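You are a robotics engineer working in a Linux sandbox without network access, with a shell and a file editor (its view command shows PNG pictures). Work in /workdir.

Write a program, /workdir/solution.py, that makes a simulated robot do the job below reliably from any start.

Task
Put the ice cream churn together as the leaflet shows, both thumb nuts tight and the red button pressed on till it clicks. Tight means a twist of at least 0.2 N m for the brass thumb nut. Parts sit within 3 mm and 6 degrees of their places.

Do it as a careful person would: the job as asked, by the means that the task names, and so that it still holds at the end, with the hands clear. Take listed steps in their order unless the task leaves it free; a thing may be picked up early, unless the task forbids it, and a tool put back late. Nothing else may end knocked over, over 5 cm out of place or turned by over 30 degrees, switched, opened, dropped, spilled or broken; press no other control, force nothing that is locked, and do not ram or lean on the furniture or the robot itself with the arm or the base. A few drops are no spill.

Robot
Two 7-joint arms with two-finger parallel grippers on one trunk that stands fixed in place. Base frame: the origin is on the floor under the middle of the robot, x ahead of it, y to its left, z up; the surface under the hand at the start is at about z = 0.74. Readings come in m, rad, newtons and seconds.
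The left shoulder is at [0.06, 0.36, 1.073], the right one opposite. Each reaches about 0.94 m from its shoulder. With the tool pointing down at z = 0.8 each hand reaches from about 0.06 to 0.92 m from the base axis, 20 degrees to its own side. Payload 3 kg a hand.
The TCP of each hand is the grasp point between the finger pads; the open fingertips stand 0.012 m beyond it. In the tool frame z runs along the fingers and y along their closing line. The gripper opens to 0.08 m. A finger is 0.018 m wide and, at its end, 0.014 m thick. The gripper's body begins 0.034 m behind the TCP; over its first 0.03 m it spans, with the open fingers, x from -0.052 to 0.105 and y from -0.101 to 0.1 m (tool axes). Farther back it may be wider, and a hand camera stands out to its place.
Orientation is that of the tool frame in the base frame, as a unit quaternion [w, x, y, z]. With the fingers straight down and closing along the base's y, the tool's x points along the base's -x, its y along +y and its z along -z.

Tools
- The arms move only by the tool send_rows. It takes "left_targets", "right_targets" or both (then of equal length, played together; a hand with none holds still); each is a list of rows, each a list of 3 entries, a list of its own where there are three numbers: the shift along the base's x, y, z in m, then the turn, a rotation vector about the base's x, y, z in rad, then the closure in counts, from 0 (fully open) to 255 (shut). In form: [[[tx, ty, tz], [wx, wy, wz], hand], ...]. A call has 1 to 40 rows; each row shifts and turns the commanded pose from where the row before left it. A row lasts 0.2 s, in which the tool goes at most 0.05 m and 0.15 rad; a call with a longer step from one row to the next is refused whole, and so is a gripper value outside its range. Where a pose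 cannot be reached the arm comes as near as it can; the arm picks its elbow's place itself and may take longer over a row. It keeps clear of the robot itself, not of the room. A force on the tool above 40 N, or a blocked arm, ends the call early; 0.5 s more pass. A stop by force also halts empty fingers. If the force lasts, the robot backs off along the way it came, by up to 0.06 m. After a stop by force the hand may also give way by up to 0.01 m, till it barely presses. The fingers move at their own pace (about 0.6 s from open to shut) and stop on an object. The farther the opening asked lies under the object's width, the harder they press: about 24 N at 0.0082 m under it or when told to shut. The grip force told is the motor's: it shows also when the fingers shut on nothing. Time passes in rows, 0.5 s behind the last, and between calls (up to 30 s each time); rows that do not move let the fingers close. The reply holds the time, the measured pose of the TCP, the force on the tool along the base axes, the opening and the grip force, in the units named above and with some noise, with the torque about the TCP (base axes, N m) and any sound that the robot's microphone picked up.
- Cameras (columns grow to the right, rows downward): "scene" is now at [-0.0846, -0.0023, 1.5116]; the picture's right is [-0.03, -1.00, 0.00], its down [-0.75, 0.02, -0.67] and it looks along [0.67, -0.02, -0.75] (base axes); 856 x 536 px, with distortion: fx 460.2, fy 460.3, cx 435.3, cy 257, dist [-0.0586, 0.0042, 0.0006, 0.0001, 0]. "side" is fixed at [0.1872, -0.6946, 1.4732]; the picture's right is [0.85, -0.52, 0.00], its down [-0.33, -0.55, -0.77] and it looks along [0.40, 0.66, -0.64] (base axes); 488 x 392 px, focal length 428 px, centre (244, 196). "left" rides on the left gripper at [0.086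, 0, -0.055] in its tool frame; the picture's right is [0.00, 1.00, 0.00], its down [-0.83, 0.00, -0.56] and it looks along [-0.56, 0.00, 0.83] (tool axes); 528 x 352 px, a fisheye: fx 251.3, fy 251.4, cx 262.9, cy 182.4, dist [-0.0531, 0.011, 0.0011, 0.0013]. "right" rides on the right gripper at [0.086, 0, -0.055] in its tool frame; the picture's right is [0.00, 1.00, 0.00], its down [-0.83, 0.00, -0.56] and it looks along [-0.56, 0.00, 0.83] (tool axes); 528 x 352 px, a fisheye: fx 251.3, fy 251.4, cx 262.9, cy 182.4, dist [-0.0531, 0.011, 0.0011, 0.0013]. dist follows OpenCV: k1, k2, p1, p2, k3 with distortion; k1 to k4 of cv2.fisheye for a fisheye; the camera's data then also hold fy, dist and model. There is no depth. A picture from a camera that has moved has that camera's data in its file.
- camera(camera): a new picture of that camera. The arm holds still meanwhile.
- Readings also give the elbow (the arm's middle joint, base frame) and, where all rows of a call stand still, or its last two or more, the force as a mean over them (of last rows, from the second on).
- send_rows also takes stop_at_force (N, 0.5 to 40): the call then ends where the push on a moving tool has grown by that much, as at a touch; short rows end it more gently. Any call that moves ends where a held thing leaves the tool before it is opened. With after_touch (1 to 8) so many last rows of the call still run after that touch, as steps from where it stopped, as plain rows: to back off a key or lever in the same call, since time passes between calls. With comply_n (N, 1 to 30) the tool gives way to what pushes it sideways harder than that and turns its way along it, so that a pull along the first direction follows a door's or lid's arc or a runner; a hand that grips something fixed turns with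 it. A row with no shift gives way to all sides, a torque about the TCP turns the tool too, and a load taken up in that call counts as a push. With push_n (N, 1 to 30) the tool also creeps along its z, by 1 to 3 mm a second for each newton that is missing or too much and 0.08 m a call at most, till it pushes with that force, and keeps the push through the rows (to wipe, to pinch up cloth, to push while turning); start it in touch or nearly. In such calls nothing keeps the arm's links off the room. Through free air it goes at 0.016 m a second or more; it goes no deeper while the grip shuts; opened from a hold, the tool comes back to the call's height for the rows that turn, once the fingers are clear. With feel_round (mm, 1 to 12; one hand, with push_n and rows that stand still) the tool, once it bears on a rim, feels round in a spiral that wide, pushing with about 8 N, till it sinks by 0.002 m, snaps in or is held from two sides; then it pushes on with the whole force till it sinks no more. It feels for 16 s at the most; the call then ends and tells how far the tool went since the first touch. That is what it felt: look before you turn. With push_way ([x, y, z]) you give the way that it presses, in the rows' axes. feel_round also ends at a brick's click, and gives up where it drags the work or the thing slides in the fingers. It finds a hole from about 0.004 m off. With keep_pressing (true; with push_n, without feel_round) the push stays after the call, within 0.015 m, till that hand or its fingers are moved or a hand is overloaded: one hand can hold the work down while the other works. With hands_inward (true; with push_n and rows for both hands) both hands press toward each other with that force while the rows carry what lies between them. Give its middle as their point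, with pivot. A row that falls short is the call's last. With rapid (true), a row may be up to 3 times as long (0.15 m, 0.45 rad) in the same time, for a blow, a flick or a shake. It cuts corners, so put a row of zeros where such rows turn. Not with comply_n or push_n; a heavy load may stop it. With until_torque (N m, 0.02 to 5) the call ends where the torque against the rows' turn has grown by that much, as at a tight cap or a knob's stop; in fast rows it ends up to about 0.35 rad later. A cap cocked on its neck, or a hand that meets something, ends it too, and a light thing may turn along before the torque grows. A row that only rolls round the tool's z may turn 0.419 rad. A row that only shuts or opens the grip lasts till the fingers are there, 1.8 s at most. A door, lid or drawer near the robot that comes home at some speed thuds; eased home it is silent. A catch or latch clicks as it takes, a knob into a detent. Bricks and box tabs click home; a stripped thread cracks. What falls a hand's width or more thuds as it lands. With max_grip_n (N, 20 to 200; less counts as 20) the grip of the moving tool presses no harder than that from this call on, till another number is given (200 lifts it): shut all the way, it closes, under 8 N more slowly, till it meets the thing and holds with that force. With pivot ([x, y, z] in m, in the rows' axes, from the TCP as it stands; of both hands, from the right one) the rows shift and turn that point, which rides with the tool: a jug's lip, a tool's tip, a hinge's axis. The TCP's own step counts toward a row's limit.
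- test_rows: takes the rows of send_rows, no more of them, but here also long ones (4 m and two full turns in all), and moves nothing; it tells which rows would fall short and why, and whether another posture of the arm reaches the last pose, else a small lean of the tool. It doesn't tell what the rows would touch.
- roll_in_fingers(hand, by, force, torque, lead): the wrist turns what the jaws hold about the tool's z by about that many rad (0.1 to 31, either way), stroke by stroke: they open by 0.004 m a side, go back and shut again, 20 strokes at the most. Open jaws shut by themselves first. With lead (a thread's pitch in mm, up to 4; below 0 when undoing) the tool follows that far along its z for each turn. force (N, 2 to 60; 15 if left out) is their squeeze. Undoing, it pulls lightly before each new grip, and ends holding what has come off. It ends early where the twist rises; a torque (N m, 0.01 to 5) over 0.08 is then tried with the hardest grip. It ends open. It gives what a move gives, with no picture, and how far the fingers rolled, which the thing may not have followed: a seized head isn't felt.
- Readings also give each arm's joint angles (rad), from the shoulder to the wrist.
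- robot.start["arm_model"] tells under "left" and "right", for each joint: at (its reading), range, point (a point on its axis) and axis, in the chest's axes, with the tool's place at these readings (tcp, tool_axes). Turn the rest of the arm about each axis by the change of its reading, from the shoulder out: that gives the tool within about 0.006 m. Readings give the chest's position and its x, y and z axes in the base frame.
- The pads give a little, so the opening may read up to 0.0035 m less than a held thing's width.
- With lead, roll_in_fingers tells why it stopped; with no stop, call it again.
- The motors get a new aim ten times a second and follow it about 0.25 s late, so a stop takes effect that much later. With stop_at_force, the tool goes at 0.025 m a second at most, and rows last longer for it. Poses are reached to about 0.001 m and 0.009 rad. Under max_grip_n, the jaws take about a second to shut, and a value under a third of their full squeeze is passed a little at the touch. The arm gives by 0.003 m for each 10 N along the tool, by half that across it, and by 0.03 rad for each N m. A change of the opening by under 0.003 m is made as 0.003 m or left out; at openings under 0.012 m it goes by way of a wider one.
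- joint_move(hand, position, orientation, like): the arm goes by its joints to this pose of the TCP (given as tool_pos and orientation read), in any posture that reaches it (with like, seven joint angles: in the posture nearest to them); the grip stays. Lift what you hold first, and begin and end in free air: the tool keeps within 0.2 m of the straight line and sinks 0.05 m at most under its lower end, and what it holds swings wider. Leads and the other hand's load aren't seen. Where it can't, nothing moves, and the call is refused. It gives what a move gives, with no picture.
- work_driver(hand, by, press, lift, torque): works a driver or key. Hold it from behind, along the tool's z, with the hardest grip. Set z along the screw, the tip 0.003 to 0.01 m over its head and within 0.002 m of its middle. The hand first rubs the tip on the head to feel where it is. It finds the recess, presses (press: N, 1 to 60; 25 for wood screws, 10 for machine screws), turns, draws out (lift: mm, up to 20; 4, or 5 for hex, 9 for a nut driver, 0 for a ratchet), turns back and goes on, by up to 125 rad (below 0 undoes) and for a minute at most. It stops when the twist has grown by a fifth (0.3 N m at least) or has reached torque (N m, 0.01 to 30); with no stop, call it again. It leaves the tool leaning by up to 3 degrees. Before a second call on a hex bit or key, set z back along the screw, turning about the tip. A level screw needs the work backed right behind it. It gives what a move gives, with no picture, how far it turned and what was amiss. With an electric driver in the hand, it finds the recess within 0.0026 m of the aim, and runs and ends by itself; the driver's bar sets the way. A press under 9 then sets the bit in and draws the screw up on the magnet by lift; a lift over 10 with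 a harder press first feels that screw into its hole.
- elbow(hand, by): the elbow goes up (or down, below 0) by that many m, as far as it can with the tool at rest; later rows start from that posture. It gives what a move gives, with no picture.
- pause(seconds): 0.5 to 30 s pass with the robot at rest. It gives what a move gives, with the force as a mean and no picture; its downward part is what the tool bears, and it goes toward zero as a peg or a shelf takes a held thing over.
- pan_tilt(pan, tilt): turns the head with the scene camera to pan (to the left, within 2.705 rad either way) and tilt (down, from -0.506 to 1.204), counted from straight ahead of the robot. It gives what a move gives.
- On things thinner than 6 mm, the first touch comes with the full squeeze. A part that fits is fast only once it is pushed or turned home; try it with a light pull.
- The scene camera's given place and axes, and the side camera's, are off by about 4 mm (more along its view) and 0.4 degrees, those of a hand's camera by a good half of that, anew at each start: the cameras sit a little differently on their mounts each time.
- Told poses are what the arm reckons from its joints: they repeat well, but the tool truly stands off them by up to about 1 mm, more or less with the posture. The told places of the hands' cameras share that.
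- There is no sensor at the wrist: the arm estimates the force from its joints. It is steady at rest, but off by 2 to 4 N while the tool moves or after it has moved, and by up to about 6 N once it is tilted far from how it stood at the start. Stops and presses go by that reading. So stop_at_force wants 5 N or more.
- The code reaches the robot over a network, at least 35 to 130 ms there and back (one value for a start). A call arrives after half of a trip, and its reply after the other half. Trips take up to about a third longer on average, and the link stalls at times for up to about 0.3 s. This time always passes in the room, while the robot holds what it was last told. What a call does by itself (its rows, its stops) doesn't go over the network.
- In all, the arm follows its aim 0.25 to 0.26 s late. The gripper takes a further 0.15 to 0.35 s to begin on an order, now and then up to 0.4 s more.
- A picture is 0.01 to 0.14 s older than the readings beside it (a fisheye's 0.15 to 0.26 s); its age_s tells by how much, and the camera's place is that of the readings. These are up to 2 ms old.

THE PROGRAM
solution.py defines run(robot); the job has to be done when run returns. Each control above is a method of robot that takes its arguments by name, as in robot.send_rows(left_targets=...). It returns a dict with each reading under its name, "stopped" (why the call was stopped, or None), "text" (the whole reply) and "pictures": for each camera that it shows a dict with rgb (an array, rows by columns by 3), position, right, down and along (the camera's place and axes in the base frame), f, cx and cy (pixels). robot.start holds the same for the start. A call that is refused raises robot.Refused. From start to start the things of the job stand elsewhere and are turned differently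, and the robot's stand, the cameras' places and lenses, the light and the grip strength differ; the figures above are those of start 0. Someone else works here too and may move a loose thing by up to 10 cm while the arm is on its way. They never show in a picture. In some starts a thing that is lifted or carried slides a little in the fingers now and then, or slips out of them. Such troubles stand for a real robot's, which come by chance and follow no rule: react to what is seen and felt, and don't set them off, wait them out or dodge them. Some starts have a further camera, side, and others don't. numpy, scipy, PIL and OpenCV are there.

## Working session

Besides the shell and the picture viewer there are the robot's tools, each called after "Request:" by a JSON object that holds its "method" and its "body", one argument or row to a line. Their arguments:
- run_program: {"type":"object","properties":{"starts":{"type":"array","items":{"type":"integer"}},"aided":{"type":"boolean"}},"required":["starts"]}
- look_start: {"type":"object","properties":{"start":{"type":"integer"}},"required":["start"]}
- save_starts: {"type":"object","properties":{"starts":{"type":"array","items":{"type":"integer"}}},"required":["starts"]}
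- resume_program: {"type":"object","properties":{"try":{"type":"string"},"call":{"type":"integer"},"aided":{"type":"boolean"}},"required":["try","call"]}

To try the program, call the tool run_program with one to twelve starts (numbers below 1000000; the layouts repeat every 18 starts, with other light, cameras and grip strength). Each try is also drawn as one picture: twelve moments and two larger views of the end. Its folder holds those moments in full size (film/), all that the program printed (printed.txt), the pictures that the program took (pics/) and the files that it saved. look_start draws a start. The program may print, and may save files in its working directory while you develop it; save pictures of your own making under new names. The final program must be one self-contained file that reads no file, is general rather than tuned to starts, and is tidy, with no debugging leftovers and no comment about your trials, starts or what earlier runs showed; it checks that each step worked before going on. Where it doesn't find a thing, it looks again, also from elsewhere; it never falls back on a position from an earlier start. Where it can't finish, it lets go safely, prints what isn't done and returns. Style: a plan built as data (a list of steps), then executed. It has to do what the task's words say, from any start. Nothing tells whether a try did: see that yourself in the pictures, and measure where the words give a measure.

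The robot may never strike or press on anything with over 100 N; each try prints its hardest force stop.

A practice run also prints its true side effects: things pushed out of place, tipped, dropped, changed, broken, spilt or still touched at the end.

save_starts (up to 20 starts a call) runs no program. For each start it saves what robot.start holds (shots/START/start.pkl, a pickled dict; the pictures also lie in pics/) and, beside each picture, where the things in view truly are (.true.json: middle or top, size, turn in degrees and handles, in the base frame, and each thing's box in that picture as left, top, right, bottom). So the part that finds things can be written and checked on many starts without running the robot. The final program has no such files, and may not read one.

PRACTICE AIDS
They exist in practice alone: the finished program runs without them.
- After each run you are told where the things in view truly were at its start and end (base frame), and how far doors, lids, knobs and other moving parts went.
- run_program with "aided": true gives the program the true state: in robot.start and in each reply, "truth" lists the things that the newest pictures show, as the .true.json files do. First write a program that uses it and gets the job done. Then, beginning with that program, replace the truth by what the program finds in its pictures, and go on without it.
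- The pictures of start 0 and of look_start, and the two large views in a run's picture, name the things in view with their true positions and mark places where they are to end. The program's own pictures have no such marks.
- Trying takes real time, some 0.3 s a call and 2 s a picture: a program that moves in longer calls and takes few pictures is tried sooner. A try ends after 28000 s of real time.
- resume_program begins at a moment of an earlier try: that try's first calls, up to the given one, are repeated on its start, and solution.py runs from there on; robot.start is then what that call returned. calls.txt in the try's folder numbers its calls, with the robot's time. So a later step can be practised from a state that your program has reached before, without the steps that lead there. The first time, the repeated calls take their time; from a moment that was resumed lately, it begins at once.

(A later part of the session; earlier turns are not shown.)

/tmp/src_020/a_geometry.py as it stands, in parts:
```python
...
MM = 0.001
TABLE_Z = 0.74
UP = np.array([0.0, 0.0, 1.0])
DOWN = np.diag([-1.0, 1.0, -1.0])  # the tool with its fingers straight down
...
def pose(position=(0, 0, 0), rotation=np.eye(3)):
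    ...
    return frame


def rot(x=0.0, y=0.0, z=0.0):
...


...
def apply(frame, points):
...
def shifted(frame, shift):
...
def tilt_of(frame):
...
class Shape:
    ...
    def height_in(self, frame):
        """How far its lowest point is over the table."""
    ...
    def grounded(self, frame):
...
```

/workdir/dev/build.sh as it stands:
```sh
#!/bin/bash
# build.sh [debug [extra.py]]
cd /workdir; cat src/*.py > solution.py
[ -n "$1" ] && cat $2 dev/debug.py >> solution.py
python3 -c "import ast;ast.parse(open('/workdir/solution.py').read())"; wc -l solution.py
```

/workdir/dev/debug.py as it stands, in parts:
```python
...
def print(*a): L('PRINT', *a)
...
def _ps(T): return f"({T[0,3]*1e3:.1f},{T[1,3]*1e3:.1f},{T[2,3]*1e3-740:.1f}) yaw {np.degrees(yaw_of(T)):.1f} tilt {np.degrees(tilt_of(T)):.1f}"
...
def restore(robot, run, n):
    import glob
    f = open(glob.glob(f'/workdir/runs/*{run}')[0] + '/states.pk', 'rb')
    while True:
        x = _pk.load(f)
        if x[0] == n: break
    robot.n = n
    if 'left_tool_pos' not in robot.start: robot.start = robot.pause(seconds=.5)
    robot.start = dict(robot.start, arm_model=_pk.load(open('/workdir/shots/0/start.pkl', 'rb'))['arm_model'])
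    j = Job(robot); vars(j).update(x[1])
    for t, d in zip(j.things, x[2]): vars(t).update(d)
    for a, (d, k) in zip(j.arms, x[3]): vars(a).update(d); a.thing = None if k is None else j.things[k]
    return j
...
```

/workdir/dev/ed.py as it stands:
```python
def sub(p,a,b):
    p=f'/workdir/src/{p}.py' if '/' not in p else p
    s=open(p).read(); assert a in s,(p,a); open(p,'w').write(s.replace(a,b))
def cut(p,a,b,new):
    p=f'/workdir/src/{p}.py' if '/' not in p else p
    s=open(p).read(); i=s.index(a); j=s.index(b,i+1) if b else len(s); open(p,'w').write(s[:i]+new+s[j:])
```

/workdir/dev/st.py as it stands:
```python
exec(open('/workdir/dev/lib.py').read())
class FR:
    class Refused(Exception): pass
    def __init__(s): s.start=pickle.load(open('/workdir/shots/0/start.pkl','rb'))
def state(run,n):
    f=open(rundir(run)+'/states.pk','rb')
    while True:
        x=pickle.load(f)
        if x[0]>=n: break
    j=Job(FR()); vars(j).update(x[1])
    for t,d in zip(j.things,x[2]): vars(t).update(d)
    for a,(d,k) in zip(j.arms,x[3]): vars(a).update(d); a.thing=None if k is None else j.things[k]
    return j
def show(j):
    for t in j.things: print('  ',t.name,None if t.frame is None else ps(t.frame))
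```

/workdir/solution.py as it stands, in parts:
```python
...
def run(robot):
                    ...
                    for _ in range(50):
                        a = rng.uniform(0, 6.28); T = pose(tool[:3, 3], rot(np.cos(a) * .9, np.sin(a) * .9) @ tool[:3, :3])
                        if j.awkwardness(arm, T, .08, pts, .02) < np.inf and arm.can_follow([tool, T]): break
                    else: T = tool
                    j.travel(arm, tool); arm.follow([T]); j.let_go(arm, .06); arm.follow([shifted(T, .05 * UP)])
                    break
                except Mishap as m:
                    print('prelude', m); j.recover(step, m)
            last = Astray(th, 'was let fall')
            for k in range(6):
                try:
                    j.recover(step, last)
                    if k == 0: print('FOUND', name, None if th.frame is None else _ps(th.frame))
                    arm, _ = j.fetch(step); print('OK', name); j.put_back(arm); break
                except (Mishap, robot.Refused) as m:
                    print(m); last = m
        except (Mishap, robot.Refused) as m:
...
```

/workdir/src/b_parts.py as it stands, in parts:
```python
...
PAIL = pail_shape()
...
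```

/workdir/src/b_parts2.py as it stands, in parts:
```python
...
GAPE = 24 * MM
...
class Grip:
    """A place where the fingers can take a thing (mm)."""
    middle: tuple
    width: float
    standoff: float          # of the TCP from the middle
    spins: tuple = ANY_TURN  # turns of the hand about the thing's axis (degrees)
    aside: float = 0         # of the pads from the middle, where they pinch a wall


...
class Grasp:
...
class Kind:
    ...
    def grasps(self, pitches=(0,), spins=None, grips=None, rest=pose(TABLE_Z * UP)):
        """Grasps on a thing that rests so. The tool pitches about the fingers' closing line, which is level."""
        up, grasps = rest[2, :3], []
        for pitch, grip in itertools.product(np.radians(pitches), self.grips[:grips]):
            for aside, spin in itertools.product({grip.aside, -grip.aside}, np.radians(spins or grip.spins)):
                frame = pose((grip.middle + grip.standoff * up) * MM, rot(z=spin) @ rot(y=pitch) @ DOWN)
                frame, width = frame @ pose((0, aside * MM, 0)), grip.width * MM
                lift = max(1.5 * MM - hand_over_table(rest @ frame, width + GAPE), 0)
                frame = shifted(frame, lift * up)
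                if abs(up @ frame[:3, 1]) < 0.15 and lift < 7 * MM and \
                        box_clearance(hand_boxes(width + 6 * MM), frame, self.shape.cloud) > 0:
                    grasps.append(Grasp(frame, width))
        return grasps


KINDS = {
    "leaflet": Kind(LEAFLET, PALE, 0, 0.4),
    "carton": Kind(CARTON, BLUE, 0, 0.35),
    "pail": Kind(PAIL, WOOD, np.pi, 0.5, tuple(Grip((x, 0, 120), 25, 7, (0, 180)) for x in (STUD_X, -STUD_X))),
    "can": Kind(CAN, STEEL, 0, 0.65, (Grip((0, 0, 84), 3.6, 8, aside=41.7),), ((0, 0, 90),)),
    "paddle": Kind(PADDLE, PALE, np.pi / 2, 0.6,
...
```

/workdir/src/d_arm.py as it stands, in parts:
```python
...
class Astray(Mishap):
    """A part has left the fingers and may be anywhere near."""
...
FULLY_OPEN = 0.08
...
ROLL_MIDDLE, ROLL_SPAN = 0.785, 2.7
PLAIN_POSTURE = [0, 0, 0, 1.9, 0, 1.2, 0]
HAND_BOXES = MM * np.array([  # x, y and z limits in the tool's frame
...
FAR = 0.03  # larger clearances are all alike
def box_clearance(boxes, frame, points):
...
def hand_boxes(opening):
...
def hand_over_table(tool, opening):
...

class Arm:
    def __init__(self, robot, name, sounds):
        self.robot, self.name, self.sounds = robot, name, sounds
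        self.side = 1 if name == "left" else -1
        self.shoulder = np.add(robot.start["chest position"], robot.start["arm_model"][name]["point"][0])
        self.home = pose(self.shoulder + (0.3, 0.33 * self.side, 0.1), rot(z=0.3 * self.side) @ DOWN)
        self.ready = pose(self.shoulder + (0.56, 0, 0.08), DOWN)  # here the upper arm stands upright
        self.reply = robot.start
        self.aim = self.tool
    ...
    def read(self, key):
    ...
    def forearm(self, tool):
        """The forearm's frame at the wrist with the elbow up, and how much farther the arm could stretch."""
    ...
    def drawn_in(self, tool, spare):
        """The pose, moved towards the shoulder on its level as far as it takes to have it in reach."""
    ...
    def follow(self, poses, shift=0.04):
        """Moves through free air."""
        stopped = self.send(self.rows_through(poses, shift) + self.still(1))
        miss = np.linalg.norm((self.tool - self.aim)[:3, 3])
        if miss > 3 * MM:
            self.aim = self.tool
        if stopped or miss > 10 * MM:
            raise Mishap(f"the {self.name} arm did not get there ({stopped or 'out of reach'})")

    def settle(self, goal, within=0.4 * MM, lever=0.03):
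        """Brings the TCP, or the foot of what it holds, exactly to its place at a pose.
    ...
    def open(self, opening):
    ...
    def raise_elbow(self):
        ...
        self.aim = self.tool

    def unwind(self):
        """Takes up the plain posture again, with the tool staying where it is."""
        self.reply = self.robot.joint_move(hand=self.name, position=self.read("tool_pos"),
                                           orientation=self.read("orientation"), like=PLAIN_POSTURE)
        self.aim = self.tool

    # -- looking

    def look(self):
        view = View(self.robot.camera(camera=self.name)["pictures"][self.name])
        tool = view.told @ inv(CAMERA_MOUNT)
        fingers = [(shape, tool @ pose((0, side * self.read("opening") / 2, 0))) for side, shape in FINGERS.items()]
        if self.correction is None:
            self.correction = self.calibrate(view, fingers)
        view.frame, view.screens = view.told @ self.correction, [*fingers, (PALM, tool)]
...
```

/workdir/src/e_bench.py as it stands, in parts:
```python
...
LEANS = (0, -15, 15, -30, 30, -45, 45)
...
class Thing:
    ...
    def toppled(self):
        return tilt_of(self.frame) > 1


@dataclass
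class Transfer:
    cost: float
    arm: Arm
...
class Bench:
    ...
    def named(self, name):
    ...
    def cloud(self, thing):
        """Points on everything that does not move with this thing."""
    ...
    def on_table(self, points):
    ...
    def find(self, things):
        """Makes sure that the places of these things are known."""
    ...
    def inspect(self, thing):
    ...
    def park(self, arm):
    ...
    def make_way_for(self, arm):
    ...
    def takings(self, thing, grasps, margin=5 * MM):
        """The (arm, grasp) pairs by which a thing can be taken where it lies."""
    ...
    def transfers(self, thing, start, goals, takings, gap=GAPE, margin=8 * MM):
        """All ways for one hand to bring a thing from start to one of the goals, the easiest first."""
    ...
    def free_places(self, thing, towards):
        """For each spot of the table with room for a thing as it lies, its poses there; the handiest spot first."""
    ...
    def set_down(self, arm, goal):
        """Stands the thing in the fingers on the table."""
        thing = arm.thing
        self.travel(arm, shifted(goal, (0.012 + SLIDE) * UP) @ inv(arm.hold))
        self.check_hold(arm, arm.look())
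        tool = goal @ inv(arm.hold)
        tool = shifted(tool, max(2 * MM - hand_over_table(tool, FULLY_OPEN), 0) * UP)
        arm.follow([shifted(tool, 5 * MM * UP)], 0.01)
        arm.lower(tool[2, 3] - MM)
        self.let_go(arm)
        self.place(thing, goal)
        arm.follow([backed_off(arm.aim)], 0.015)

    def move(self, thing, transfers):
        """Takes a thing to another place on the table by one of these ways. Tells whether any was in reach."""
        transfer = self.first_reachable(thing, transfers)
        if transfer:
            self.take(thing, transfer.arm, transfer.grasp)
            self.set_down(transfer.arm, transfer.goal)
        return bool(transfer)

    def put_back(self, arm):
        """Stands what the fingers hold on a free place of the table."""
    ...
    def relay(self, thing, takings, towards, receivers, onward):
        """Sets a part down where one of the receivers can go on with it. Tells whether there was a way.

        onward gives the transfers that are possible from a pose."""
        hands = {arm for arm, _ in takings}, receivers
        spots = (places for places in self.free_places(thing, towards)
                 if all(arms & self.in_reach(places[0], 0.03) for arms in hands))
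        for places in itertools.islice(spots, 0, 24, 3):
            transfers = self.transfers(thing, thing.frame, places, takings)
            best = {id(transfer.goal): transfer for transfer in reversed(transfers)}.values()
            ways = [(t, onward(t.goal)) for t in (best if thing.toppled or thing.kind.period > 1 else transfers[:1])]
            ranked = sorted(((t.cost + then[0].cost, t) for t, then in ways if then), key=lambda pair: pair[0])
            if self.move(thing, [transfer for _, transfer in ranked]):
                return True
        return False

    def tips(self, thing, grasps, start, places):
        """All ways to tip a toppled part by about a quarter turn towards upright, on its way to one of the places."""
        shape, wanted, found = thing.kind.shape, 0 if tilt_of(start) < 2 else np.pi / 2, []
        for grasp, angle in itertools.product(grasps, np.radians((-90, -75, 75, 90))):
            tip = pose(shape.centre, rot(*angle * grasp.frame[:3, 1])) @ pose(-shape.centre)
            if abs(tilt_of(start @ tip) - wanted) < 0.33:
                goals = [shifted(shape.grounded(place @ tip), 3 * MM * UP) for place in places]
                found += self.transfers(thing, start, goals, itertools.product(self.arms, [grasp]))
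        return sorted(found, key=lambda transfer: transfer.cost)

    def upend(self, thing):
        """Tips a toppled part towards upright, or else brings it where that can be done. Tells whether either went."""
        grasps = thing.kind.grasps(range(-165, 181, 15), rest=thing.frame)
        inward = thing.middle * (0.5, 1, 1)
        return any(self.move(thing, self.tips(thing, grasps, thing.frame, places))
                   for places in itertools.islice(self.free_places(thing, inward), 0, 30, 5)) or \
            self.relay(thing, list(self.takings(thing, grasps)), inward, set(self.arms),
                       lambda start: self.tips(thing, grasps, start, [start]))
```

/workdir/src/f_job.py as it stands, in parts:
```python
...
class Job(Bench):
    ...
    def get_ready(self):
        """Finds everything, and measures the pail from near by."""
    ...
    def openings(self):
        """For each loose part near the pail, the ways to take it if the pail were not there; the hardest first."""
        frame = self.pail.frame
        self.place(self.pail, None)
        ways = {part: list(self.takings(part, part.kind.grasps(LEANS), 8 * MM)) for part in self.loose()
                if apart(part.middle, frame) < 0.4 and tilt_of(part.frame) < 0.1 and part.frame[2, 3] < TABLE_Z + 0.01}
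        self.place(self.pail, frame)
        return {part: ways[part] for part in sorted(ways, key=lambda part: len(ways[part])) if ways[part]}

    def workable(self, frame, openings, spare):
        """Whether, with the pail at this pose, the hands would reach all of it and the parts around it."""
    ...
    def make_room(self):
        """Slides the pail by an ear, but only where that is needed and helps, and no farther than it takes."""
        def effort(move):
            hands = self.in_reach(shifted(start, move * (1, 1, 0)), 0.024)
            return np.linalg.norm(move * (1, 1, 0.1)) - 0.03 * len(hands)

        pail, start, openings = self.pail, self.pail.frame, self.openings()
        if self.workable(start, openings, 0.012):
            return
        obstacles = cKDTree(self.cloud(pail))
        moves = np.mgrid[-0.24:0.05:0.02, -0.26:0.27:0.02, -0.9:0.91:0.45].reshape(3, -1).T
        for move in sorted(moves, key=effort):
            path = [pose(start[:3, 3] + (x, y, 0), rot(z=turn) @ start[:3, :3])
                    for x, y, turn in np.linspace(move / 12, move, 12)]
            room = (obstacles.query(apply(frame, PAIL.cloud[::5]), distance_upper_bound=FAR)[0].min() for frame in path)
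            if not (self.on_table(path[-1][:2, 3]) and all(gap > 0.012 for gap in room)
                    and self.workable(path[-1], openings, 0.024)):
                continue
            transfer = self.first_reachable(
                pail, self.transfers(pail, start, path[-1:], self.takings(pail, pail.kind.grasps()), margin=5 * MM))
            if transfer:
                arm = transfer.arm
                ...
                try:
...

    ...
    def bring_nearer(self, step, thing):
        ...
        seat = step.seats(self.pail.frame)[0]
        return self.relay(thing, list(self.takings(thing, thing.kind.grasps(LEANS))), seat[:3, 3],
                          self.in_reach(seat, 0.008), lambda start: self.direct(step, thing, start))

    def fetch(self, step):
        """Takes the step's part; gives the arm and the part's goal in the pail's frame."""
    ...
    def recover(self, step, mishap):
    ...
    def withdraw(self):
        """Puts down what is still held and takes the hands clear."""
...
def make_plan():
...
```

View /workdir/view/a.png

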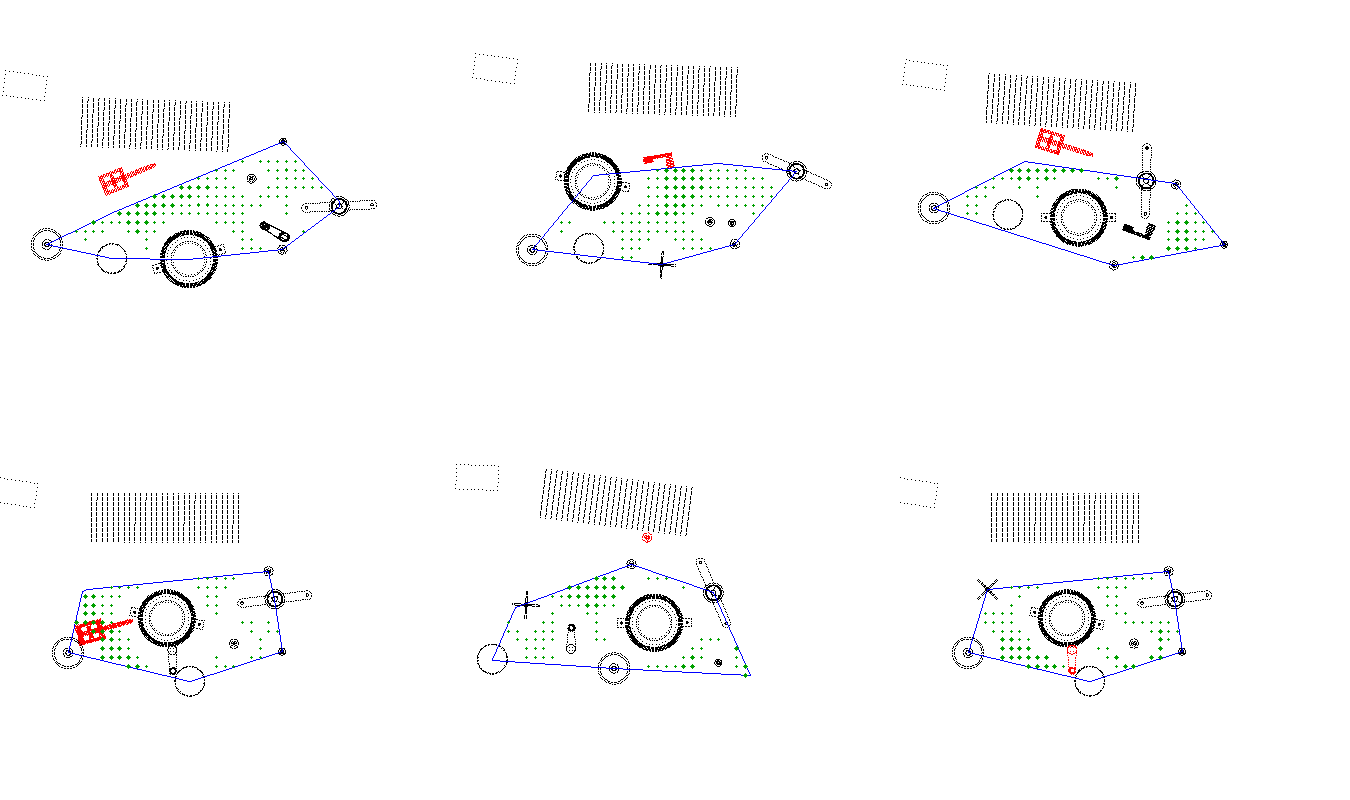

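```bash
cd /workdir && python3 - <<'E'
exec(open('/workdir/dev/ed.py').read())
cut('b_parts2','''                lift = max(1.5''','        return grasps','''                lift = lift_for(rest @ frame)
                frame = shifted(frame, lift * up)
                if abs(up @ frame[:3, 1]) < 0.15 and lift < 7 * MM and \\
                        all(box_clearance(hand_boxes(width + gap), frame, self.shape.cloud) for gap in (6 * MM, GAPE)):
                    grasps.append(Grasp(frame, width))
''')
sub('d_arm','''class Arm:''','''def lift_for(tool):
    """By how much the hand has to be raised so that it just clears the table."""
    return max(2 * MM - hand_over_table(tool, FULLY_OPEN), 0)


class Arm:''')
sub('e_bench','''max(2 * MM - hand_over_table(tool, FULLY_OPEN), 0)''','''lift_for(tool)''')
sub('e_bench','''            if abs(tilt_of(start @ tip) - wanted) < 0.33:
                goals = [shifted(shape.grounded(place @ tip), 3 * MM * UP) for place in places]
''','''            lift = lift_for(shape.grounded(start @ tip) @ grasp.frame)
            if abs(tilt_of(start @ tip) - wanted) < 0.33 and lift < 8 * MM:
                goals = [shifted(shape.grounded(place @ tip), lift * UP) for place in places]
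''')
sub('e_bench','''        return tilt_of(self.frame) > 1
''','''        return tilt_of(self.frame) > 1

    def handles(self):
        """All grasps on it as it lies, also those with a leaning hand."""
        return self.kind.grasps(range(-165, 181, 15), rest=self.frame) if self.toppled else self.kind.grasps(LEANS)
''')
sub('e_bench','''        grasps = thing.kind.grasps(range(-165, 181, 15), rest=thing.frame)
        inward = thing.middle * (0.5, 1, 1)
''','''        grasps, inward = thing.handles(), thing.middle * (0.5, 1, 1)
''')
sub('e_bench','islice(spots, 0, 24, 3)','islice(spots, 0, 90, 3)')
sub('f_job','self.takings(thing, thing.kind.grasps(LEANS))','self.takings(thing, thing.handles())')
sub('f_job','self.takings(part, part.kind.grasps(LEANS), 8 * MM)','self.takings(part, part.handles(), 8 * MM)')
sub('f_job','''and tilt_of(part.frame) < 0.1 and part.frame[2, 3] < TABLE_Z + 0.01}''','''and part.kind.shape.height_in(part.frame) < 0.01}''')
cut('f_job','''            room = (obstacles''','''            transfer = self.first''','''            if not (self.on_table(path[-1][:2, 3]) and all(room(frame) >= least for frame in path)
                    and self.workable(path[-1], openings, 0.024)):
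                continue
''')
sub('f_job','''        pail, start, openings = self.pail''','''        def room(frame):
            return min(obstacles.query(apply(frame, PAIL.cloud[::5]), distance_upper_bound=FAR)[0].min(), 0.012)

        pail, start, openings = self.pail''')
sub('f_job','''        obstacles = cKDTree(self.cloud(pail))
''','''        obstacles = cKDTree(self.cloud(pail))
        least = room(start) - MM
''')
E
python3 /tmp/t.py 5:62:crank 5:131:paddle 6:26:crank 11:31:crank 8:44:crank > /tmp/a.txt 2>&1 & python3 /tmp/t.py 11:412:button 6:89:nut 8:179:button 5:440:can 1:221:lid 5:320:bridge > /tmp/b.txt 2>&1; wait; cat /tmp/a.txt /tmp/b.txt
cat > /tmp/t3.py <<'E'
exec(open('/workdir/dev/lib.py').read())
for n,k in KINDS.items():
    if k.grips: print(n,[len(k.grasps((p,))) for p in LEANS], k.grasps()[0].frame[:3,3]*1e3)
E
python3 /tmp/t3.py
```

```text
5:62:crank (562.6,-116.5,15.0) yaw -170.3 tilt 86.4 FAIL 1s
5:131:paddle (665.2,138.9,29.1) yaw 48.6 tilt 90.3 -l 1/1-> (669.5,181.1,29.1) yaw 3.6 tilt 90.3 -l 15/60-> (672.9,121.4,7.7) yaw 47.8 tilt 15.3 OK 2s
6:26:crank (624.7,-5.2,13.5) yaw -110.9 tilt 86.9 FAIL 1s
11:31:crank (477.1,-192.4,12.9) yaw 71.2 tilt 87.0 -r 42/33-> (375.2,-167.1,5.1) yaw 26.2 tilt 12.4 OK 0s
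8:44:crank (793.7,-64.7,19.3) yaw -168.1 tilt 156.9 FAIL 2s
11:412:button (368.9,-137.0,9.7) yaw 150.7 tilt 84.7 -r 5/5-> (382.4,-122.9,9.7) yaw -74.3 tilt 84.7 -l 55/20-> (374.6,-123.8,6.0) yaw 15.7 tilt 9.7 OK 1s
6:89:nut (679.6,-181.7,15.5) yaw 5.8 tilt 178.5 -r 29/46-> (574.2,-167.7,17.2) yaw 5.8 tilt 104.0 -r 45/30-> (573.0,-175.1,6.5) yaw 96.1 tilt 15.0 OK 1s
8:179:button (483.5,29.4,15.7) yaw 0.7 tilt 178.2 -l 43/32-> (493.4,3.7,19.3) yaw 57.1 tilt 103.3 -l 30/45-> (499.0,-1.7,7.9) yaw 165.3 tilt 15.0 OK 2s
5:440:can (898.8,155.0,43.2) yaw -123.7 tilt 90.3 -l 45/30-> (710.3,294.4,11.3) yaw -123.7 tilt 15.3 OK 0s
1:221:lid (721.9,463.3,28.6) yaw 0.8 tilt 178.4 FAIL 2s
5:320:bridge (802.7,-364.6,26.0) yaw 66.8 tilt 178.1 FAIL 2s
pail [4, 4, 4, 4, 4, 4, 4] [ 94.   0. 127.]
can [48, 48, 48, 48, 48, 48, 48] [ 0.  41.7 92. ]
paddle [4, 4, 4, 4, 4, 8, 8] [  0.    0.  146.5]
lid [24, 24, 24, 24, 24, 0, 24] [ 0.   0.  26.5]
bridge [24, 24, 24, 24, 24, 0, 24] [ 0.  0. 23.]
nut [24, 24, 24, 24, 24, 0, 24] [ 0.  0. 17.]
crank [26, 26, 25, 26, 25, 0, 25] [ 0.   0.  14.5]
button [24, 24, 24, 24, 24, 0, 24] [ 0.  0. 15.]
```

```bash
cd /workdir && python3 - <<'E'
exec(open('/workdir/dev/ed.py').read())
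sub('d_arm','def lift_for(tool):','def lift_for(tool, width):')
sub('d_arm','''"""By how much the hand has to be raised so that it just clears the table."""''','''"""By how much the hand, opened for a thing of this width, has to be raised to clear the table."""''')
sub('d_arm','hand_over_table(tool, FULLY_OPEN), 0)','hand_over_table(tool, width + GAPE), 0)')
sub('b_parts2','lift_for(rest @ frame)','lift_for(rest @ frame, width)')
sub('b_parts2','lift < 7 * MM','lift < 8 * MM')
sub('e_bench','lift_for(tool)','lift_for(tool, arm.width)')
sub('e_bench','@ grasp.frame)\n            if abs(tilt','@ grasp.frame, grasp.width)\n            if abs(tilt')
E
python3 /tmp/t.py 5:62:crank 6:26:crank 11:31:crank 8:44:crank
cat > /tmp/t3.py <<'E'
exec(open('/workdir/dev/st.py').read())
for s,n in ((5,62),(6,26),(11,31)):
    j=state(f'021_start{s}',n); th=j.named('crank')[0]
    for g in th.handles():
        T=th.frame@g.frame; print(s,int(g.width*1e3),'lean %.0f roll %.1f tcp z %.1f'%(np.degrees(np.arctan2(T[2,0],-T[2,2])),np.degrees(T[2,1]),T[2,3]*1e3-740), 'knob z %.1f'%(apply(th.frame,np.array([60,0,33])*MM)[2]*1e3-740))
E
python3 /tmp/t3.py
```

```text
5:62:crank (562.6,-116.5,15.0) yaw -170.3 tilt 86.4 -r 42/34-> (547.7,-196.2,8.1) yaw 144.7 tilt 12.8 -r 0/0-> (496.6,-179.8,0.0) yaw 9.7 tilt 0.0 OK 4s
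6:26:crank (624.7,-5.2,13.5) yaw -110.9 tilt 86.9 -r 42/33-> (556.8,-45.2,6.6) yaw -110.9 tilt 12.7 OK 0s
11:31:crank (477.1,-192.4,12.9) yaw 71.2 tilt 87.0 -r 42/33-> (375.2,-167.1,5.1) yaw 26.2 tilt 12.4 OK 0s
8:44:crank (793.7,-64.7,19.3) yaw -168.1 tilt 156.9 -r 38/38-> (578.7,-117.4,12.9) yaw -12.7 tilt 82.7 -r 31/45-> (486.4,-82.8,3.6) yaw -49.7 tilt 16.2 OK 1s
5 20 lean -19 roll -5.8 tcp z 20.4 knob z 10.9
5 20 lean -4 roll -5.8 tcp z 18.7 knob z 10.9
5 20 lean 11 roll -5.8 tcp z 19.7 knob z 10.9
5 20 lean 26 roll -5.8 tcp z 20.9 knob z 10.9
5 20 lean 41 roll -5.8 tcp z 21.0 knob z 10.9
5 20 lean -26 roll 5.8 tcp z 20.9 knob z 10.9
5 20 lean -11 roll 5.8 tcp z 19.7 knob z 10.9
5 20 lean 4 roll 5.8 tcp z 18.7 knob z 10.9
5 20 lean 19 roll 5.8 tcp z 20.4 knob z 10.9
5 20 lean 34 roll 5.8 tcp z 21.1 knob z 10.9
5 20 lean 49 roll 5.8 tcp z 20.7 knob z 10.9
6 20 lean -18 roll 4.5 tcp z 19.5 knob z 10.6
6 20 lean -3 roll 4.5 tcp z 17.8 knob z 10.6
6 20 lean 12 roll 4.5 tcp z 18.9 knob z 10.6
6 20 lean 27 roll 4.5 tcp z 20.0 knob z 10.6
6 20 lean 42 roll 4.5 tcp z 20.1 knob z 10.6
6 20 lean -27 roll -4.5 tcp z 20.0 knob z 10.6
6 20 lean -12 roll -4.5 tcp z 18.9 knob z 10.6
6 20 lean 3 roll -4.5 tcp z 17.8 knob z 10.6
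6 20 lean 18 roll -4.5 tcp z 19.5 knob z 10.6
6 20 lean 33 roll -4.5 tcp z 20.2 knob z 10.6
6 20 lean 48 roll -4.5 tcp z 19.9 knob z 10.6
11 20 lean -18 roll 3.0 tcp z 18.6 knob z 11.4
11 20 lean -3 roll 3.0 tcp z 16.9 knob z 11.4
11 20 lean 12 roll 3.0 tcp z 18.0 knob z 11.4
11 20 lean 27 roll 3.0 tcp z 19.2 knob z 11.4
11 20 lean 42 roll 3.0 tcp z 19.3 knob z 11.4
11 20 lean -27 roll -3.0 tcp z 19.2 knob z 11.4
11 20 lean -12 roll -3.0 tcp z 18.0 knob z 11.4
11 20 lean 3 roll -3.0 tcp z 16.9 knob z 11.4
11 20 lean 18 roll -3.0 tcp z 18.6 knob z 11.4
11 20 lean 33 roll -3.0 tcp z 19.3 knob z 11.4
11 20 lean 48 roll -3.0 tcp z 19.0 knob z 11.4
```

```bash
cd /workdir && python3 - <<'E'
exec(open('/workdir/dev/ed.py').read())
cut('b_parts2','''                frame = pose((grip.middle''','        return grasps','''                turn, width = rot(z=spin) @ rot(y=pitch) @ DOWN, grip.width * MM
                slope = up @ turn[:, 1]
                turn = rot(*slope * np.cross(up, turn[:, 1])) @ turn
                frame = pose((grip.middle + grip.standoff * up + aside * turn[:, 1]) * MM, turn)
                lift = lift_for(rest @ frame, width)
                frame = shifted(frame, lift * up)
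                if abs(slope) < 0.15 and lift < 8 * MM and \\
                        all(box_clearance(hand_boxes(width + gap), frame, self.shape.cloud) for gap in (6 * MM, GAPE)):
                    grasps.append(Grasp(frame, width))
''')
sub('b_parts2','''    standoff: float          # of the TCP from the middle''','''    standoff: float          # of the TCP over the middle''')
E
python3 /tmp/t.py 5:62:crank 6:26:crank 8:44:crank 5:440:can
cat > dev/x_elbow.py <<'E'

def run(robot):
    j = restore(robot, '021_start1', 333)
    l, r = j.arms
    r.raise_elbow()
    try: j.park(r)
    except Mishap as m: print(m)
    try: j.make_way_for(l)
    except Mishap as m:
        print(m)
        r.follow([r.drawn_in(shifted(r.aim, .005 * UP), r.forearm(r.aim)[1] + .01)]); j.make_way_for(l)
    j.withdraw()
E
dev/build.sh debug dev/x_elbow.py
```

```text
5:62:crank (562.6,-116.5,15.0) yaw -170.3 tilt 86.4 -r 41/34-> (544.5,-197.3,3.4) yaw 139.1 tilt 11.5 -r 0/0-> (496.3,-177.1,0.0) yaw 4.1 tilt 0.0 OK 4s
6:26:crank (624.7,-5.2,13.5) yaw -110.9 tilt 86.9 -r 42/33-> (554.2,-45.8,3.1) yaw -106.6 tilt 11.9 OK 0s
8:44:crank (793.7,-64.7,19.3) yaw -168.1 tilt 156.9 -l 38/37-> (575.4,-81.6,12.8) yaw 171.5 tilt 82.6 -r 45/30-> (513.7,-118.0,3.4) yaw 123.9 tilt 15.0 OK 1s
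5:440:can (898.8,155.0,43.2) yaw -123.7 tilt 90.3 -l 45/30-> (702.3,288.6,11.2) yaw -170.1 tilt 15.3 OK 0s
1698 solution.py
```

Request:
{"method": "resume_program", "body": {
  "try": "021_start1",
  "call": 333
}}

```text
start 1: the program ran to its end; ended at 978 s after 7 calls; force stops 0; side effects: none; picture: runs/022_start1/film.png
truly, at the start (base frame, m): wooden churn pail middle [0.545, 0.104, 0.815], turned -73.0 degrees; churn can middle [0.546, 0.323, 0.784], turned -118.0 degrees; churn paddle middle [0.667, 0.309, 0.821], turned 4.0 degrees; blue can lid middle [0.573, 0.503, 0.754], turned 24.0 degrees; red churn bridge middle [0.695, -0.324, 0.753], turned -87.0 degrees; churn crank middle [0.702, 0.057, 0.762], turned -70.0 degrees; brass thumb nut middle [0.572, -0.164, 0.748], turned -10.0 degrees; brass thumb nut middle [0.773, -0.074, 0.748], turned -137.0 degrees; red crank button middle [0.862, -0.163, 0.748], turned 38.0 degrees; churn leaflet middle [0.935, 0.2, 0.873], turned -92.0 degrees
truly, at the end (base frame, m): wooden churn pail middle [0.544, 0.104, 0.815], turned -73.0 degrees; churn can middle [0.543, 0.314, 0.784], turned -78.0 degrees; churn paddle middle [0.784, 0.276, 0.769], turned 22.0 degrees; blue can lid middle [0.711, 0.51, 0.754], turned -121.0 degrees; red churn bridge middle [0.7, -0.327, 0.753], turned -78.0 degrees; churn crank middle [0.624, -0.141, 0.751], turned 60.0 degrees; brass thumb nut middle [0.54, -0.173, 0.748], turned -37.0 degrees; brass thumb nut middle [0.773, -0.074, 0.748], turned -137.0 degrees; red crank button middle [0.775, -0.201, 0.748], turned -52.0 degrees
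```

```bash
cd /workdir && cut -c1-330 runs/022_start1/log.txt | tail -20
```

```text
#334 elbow raise_elbow {hand: right,by: 0.3} t=957.6 (505.0,287.5,140.0) F[2.5,-0.6,0.8] Tz-0.42 o=28.0 g=0.1 q7=0.9,1.3,0.3,0.4,-0.5,1.5,-0.8 right hand out of reach, approached as far as the arm can: row 1
#335  park {right: 30} t=958.7 (503.9,285.6,186.5) F[1.4,-0.9,-0.7] Tz-0.26 o=28.0 g=0.0 q7=1.0,1.3,0.2,0.4,-0.3,1.6,-0.9 right hand out of reach, approached as far as the arm can: row 2 (row 2: the arm is stretched; short by 0.024 m and 0.0 rad)
PRINT the right arm did not get there (out of reach)
#336  make_way_for>park {right: 29} t=965.4 (358.9,-689.2,433.2) F[1.1,-0.1,-1.5] Tz-0.08 o=28.0 g=0.0 q7=0.2,-0.6,-0.8,2.2,-0.4,1.4,-0.2 
#337 elbow make_way_for>park>raise_elbow {hand: right,by: 0.3} t=967.0 (359.9,-688.3,433.0) F[1.2,1.8,0.0] Tz-0.24 o=28.0 g=0.0 q7=-0.5,-0.4,-0.3,2.2,-0.1,1.3,-0.4 right hand out of reach, approached as far as the arm can: row 1
#338  make_way_for {left: 14} t=970.4 (620.3,359.8,413.1) F[1.9,0.0,-0.3] Tz0.22 o=80.0 g=0.0 q7=-1.9,0.0,1.9,1.9,-0.0,1.3,0.0 
#339 joint_move make_way_for>unwind {hand: left,position: [0.6203,0.3598,1.1531],orientation: [0.0,-0.003,1.0,-0.001],like: [0,0,0,1.9,0,1.2,0]} t=974.2 (621.0,359.4,413.1) F[1.3,0.8,-0.2] Tz0.1 o=80.0 g=0.0 q7=-1.6,-0.0,1.6,1.9,0.0,1.3,0.0 
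#340  withdraw>park {left: 14} t=977.7 (361.0,689.1,432.6) F[1.1,-1.6,-1.5] Tz0.27 o=80.0 g=0.1 q7=-1.5,-0.4,0.5,2.2,0.2,1.3,-0.7 
END cpu 0.732007501
```

```bash
cd /workdir && python3 - <<'E'
exec(open('/workdir/dev/ed.py').read())
cut('d_arm','    def unwind','    # -- looking','''    def unwind(self):
        """Reaches out from the ready pose by the joints, so as to take up the plain posture again."""
        self.reply = self.robot.joint_move(hand=self.name, position=(self.ready[:3, 3] + (0.1, 0, 0)).tolist(),
                                           orientation=[0, 0, 1, 0], like=PLAIN_POSTURE)
        self.aim = self.tool

''')
sub('d_arm','[0, 0, 0, 1.9, 0, 1.2, 0]','[0, 0.3, 0, 1.5, 0, 1.3, 0]')
sub('d_arm','''        if stopped or miss > 10 * MM:
''','''        if stopped or miss > 10 * MM:
            if "out of reach" in self.reply["text"]:
                self.raise_elbow()
''')
E
dev/build.sh debug dev/x_elbow.py
```

```text
1700 solution.py
```

Request:
{"method": "resume_program", "body": {
  "try": "021_start1",
  "call": 333
}}

```text
start 1: the program ran to its end; ended at 978 s after 8 calls; force stops 0; side effects: none; picture: runs/023_start1/film.png
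truly, at the start (base frame, m): wooden churn pail middle [0.545, 0.104, 0.815], turned -73.0 degrees; churn can middle [0.546, 0.323, 0.784], turned -118.0 degrees; churn paddle middle [0.667, 0.309, 0.821], turned 4.0 degrees; blue can lid middle [0.573, 0.503, 0.754], turned 24.0 degrees; red churn bridge middle [0.695, -0.324, 0.753], turned -87.0 degrees; churn crank middle [0.702, 0.057, 0.762], turned -70.0 degrees; brass thumb nut middle [0.572, -0.164, 0.748], turned -10.0 degrees; brass thumb nut middle [0.773, -0.074, 0.748], turned -137.0 degrees; red crank button middle [0.862, -0.163, 0.748], turned 38.0 degrees; churn leaflet middle [0.935, 0.2, 0.873], turned -92.0 degrees
truly, at the end (base frame, m): wooden churn pail middle [0.544, 0.104, 0.815], turned -73.0 degrees; churn can middle [0.543, 0.314, 0.784], turned -78.0 degrees; churn paddle middle [0.784, 0.276, 0.769], turned 22.0 degrees; blue can lid middle [0.711, 0.51, 0.754], turned -121.0 degrees; red churn bridge middle [0.7, -0.327, 0.753], turned -78.0 degrees; churn crank middle [0.624, -0.141, 0.751], turned 60.0 degrees; brass thumb nut middle [0.54, -0.173, 0.748], turned -37.0 degrees; brass thumb nut middle [0.773, -0.074, 0.748], turned -137.0 degrees; red crank button middle [0.775, -0.201, 0.748], turned -52.0 degrees
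```

```bash
cd /workdir && cut -c1-330 runs/023_start1/log.txt | tail -6
```

```text
#337  make_way_for>park {right: 29} t=966.3 (359.3,-689.2,433.3) F[1.7,0.4,0.2] Tz-0.35 o=28.0 g=0.0 q7=0.2,-0.6,-0.8,2.2,-0.4,1.4,-0.1 
#338 elbow make_way_for>park>raise_elbow {hand: right,by: 0.3} t=967.6 (360.5,-688.8,433.4) F[1.1,-0.6,-0.6] Tz-0.39 o=28.0 g=0.0 q7=-0.2,-0.4,-0.5,2.2,-0.2,1.3,-0.3 right hand out of reach, approached as far as the arm can: row 1
#339  make_way_for {left: 14} t=971.0 (620.5,359.9,412.9) F[1.4,0.8,-1.0] Tz0.19 o=80.0 g=0.1 q7=-1.8,0.0,1.8,1.9,-0.0,1.3,0.0 
#340 joint_move make_way_for>unwind {hand: left,position: [0.7200000000000001,0.3599,1.1529],orientation: [0,0,1,0],like: [0,0.3,0,1.5,0,1.3,0]} t=974.7 (720.5,359.5,413.1) F[1.1,-0.7,-1.9] Tz0.29 o=80.0 g=0.1 q7=-0.0,0.3,0.0,1.4,-0.0,1.4,0.0 
#341  withdraw>park {left: 16} t=978.5 (359.7,690.0,432.1) F[1.8,0.4,-1.1] Tz0.2 o=80.0 g=0.0 q7=-0.4,-0.4,-0.4,2.2,-0.1,1.3,-0.4 
END cpu 0.561437402
```

```bash
cd /workdir && cat > dev/x_fall.py <<'E'

def topple(j, th, wanted, rng):
    shape = th.kind.shape
    G = th.handles()
    for places in itertools.islice(j.free_places(th, th.middle), 0, 40, 4):
        found = []
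        for grasp, angle in itertools.product(G, np.radians((-75, 75))):
            tip = pose(shape.centre, rot(*angle * grasp.frame[:3, 1])) @ pose(-shape.centre)
            lift = lift_for(shape.grounded(th.frame @ tip) @ grasp.frame, grasp.width)
            if th.name == 'crank' and abs(grasp.frame[0, 1]) < .95: continue
            if abs(tilt_of(th.frame @ tip) - wanted) < 0.33 and lift < 12 * MM:
                found += j.transfers(th, th.frame, [shifted(shape.grounded(p @ tip), lift * UP) for p in places], itertools.product(j.arms, [grasp]))
        found = sorted(found, key=lambda t: t.cost + rng.uniform(0, 1.5))
        if j.move(th, found): return True
    return False

def run(robot):
    j, plan = Job(robot), make_plan()
    j.get_ready()
    rng = np.random.default_rng(int(robot.start['left_tool_pos'][0] * 1e4))
    steps = {s.part: s for s in plan}
    for name in ('crank', 'paddle', 'nut', 'button', 'can'):
        step = steps[name]; th = j.named(name)[0]
        try:
            for wanted in (np.pi / 2, np.pi)[:1 + (name in ('nut', 'button'))]:
                for k in range(3):
                    try:
                        if not topple(j, th, wanted, rng): print('prelude no way')
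                        th.fallen = True; j.inspect(th)
                        break
                    except Mishap as m:
                        print('prelude', m); j.recover(step, m); j.find([th])
            last = Astray(th, 'was let fall')
            for k in range(5):
                try:
                    j.recover(step, last)
                    if k == 0: print('FOUND', name, None if th.frame is None else _ps(th.frame))
                    if name == 'nut':
                        o = j.named('nut')[1]; j.named = lambda n, f=Job.named: [t for t in f(j, n) if t is not o]
                    arm, _ = j.fetch(step); print('OK', name); j.put_back(arm); break
                except (Mishap, robot.Refused) as m:
                    print(m); last = m
        except (Mishap, robot.Refused) as m:
            print('GAVE UP', m)
    j.withdraw()
E
dev/build.sh debug dev/x_fall.py; timeout 60 python3 dev/fake.py 2; grep -E "PRINT|Error|END" /tmp/fk/log.txt | head -5
```

```text
1733 solution.py
PRINT prelude the crank did not come between the fingers
PRINT prelude the crank did not come between the fingers
PRINT prelude the crank did not come between the fingers
PRINT FOUND crank (449.7,-379.6,0.0) yaw 55.3 tilt 0.0
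PRINT the crank did not come between the fingers
```

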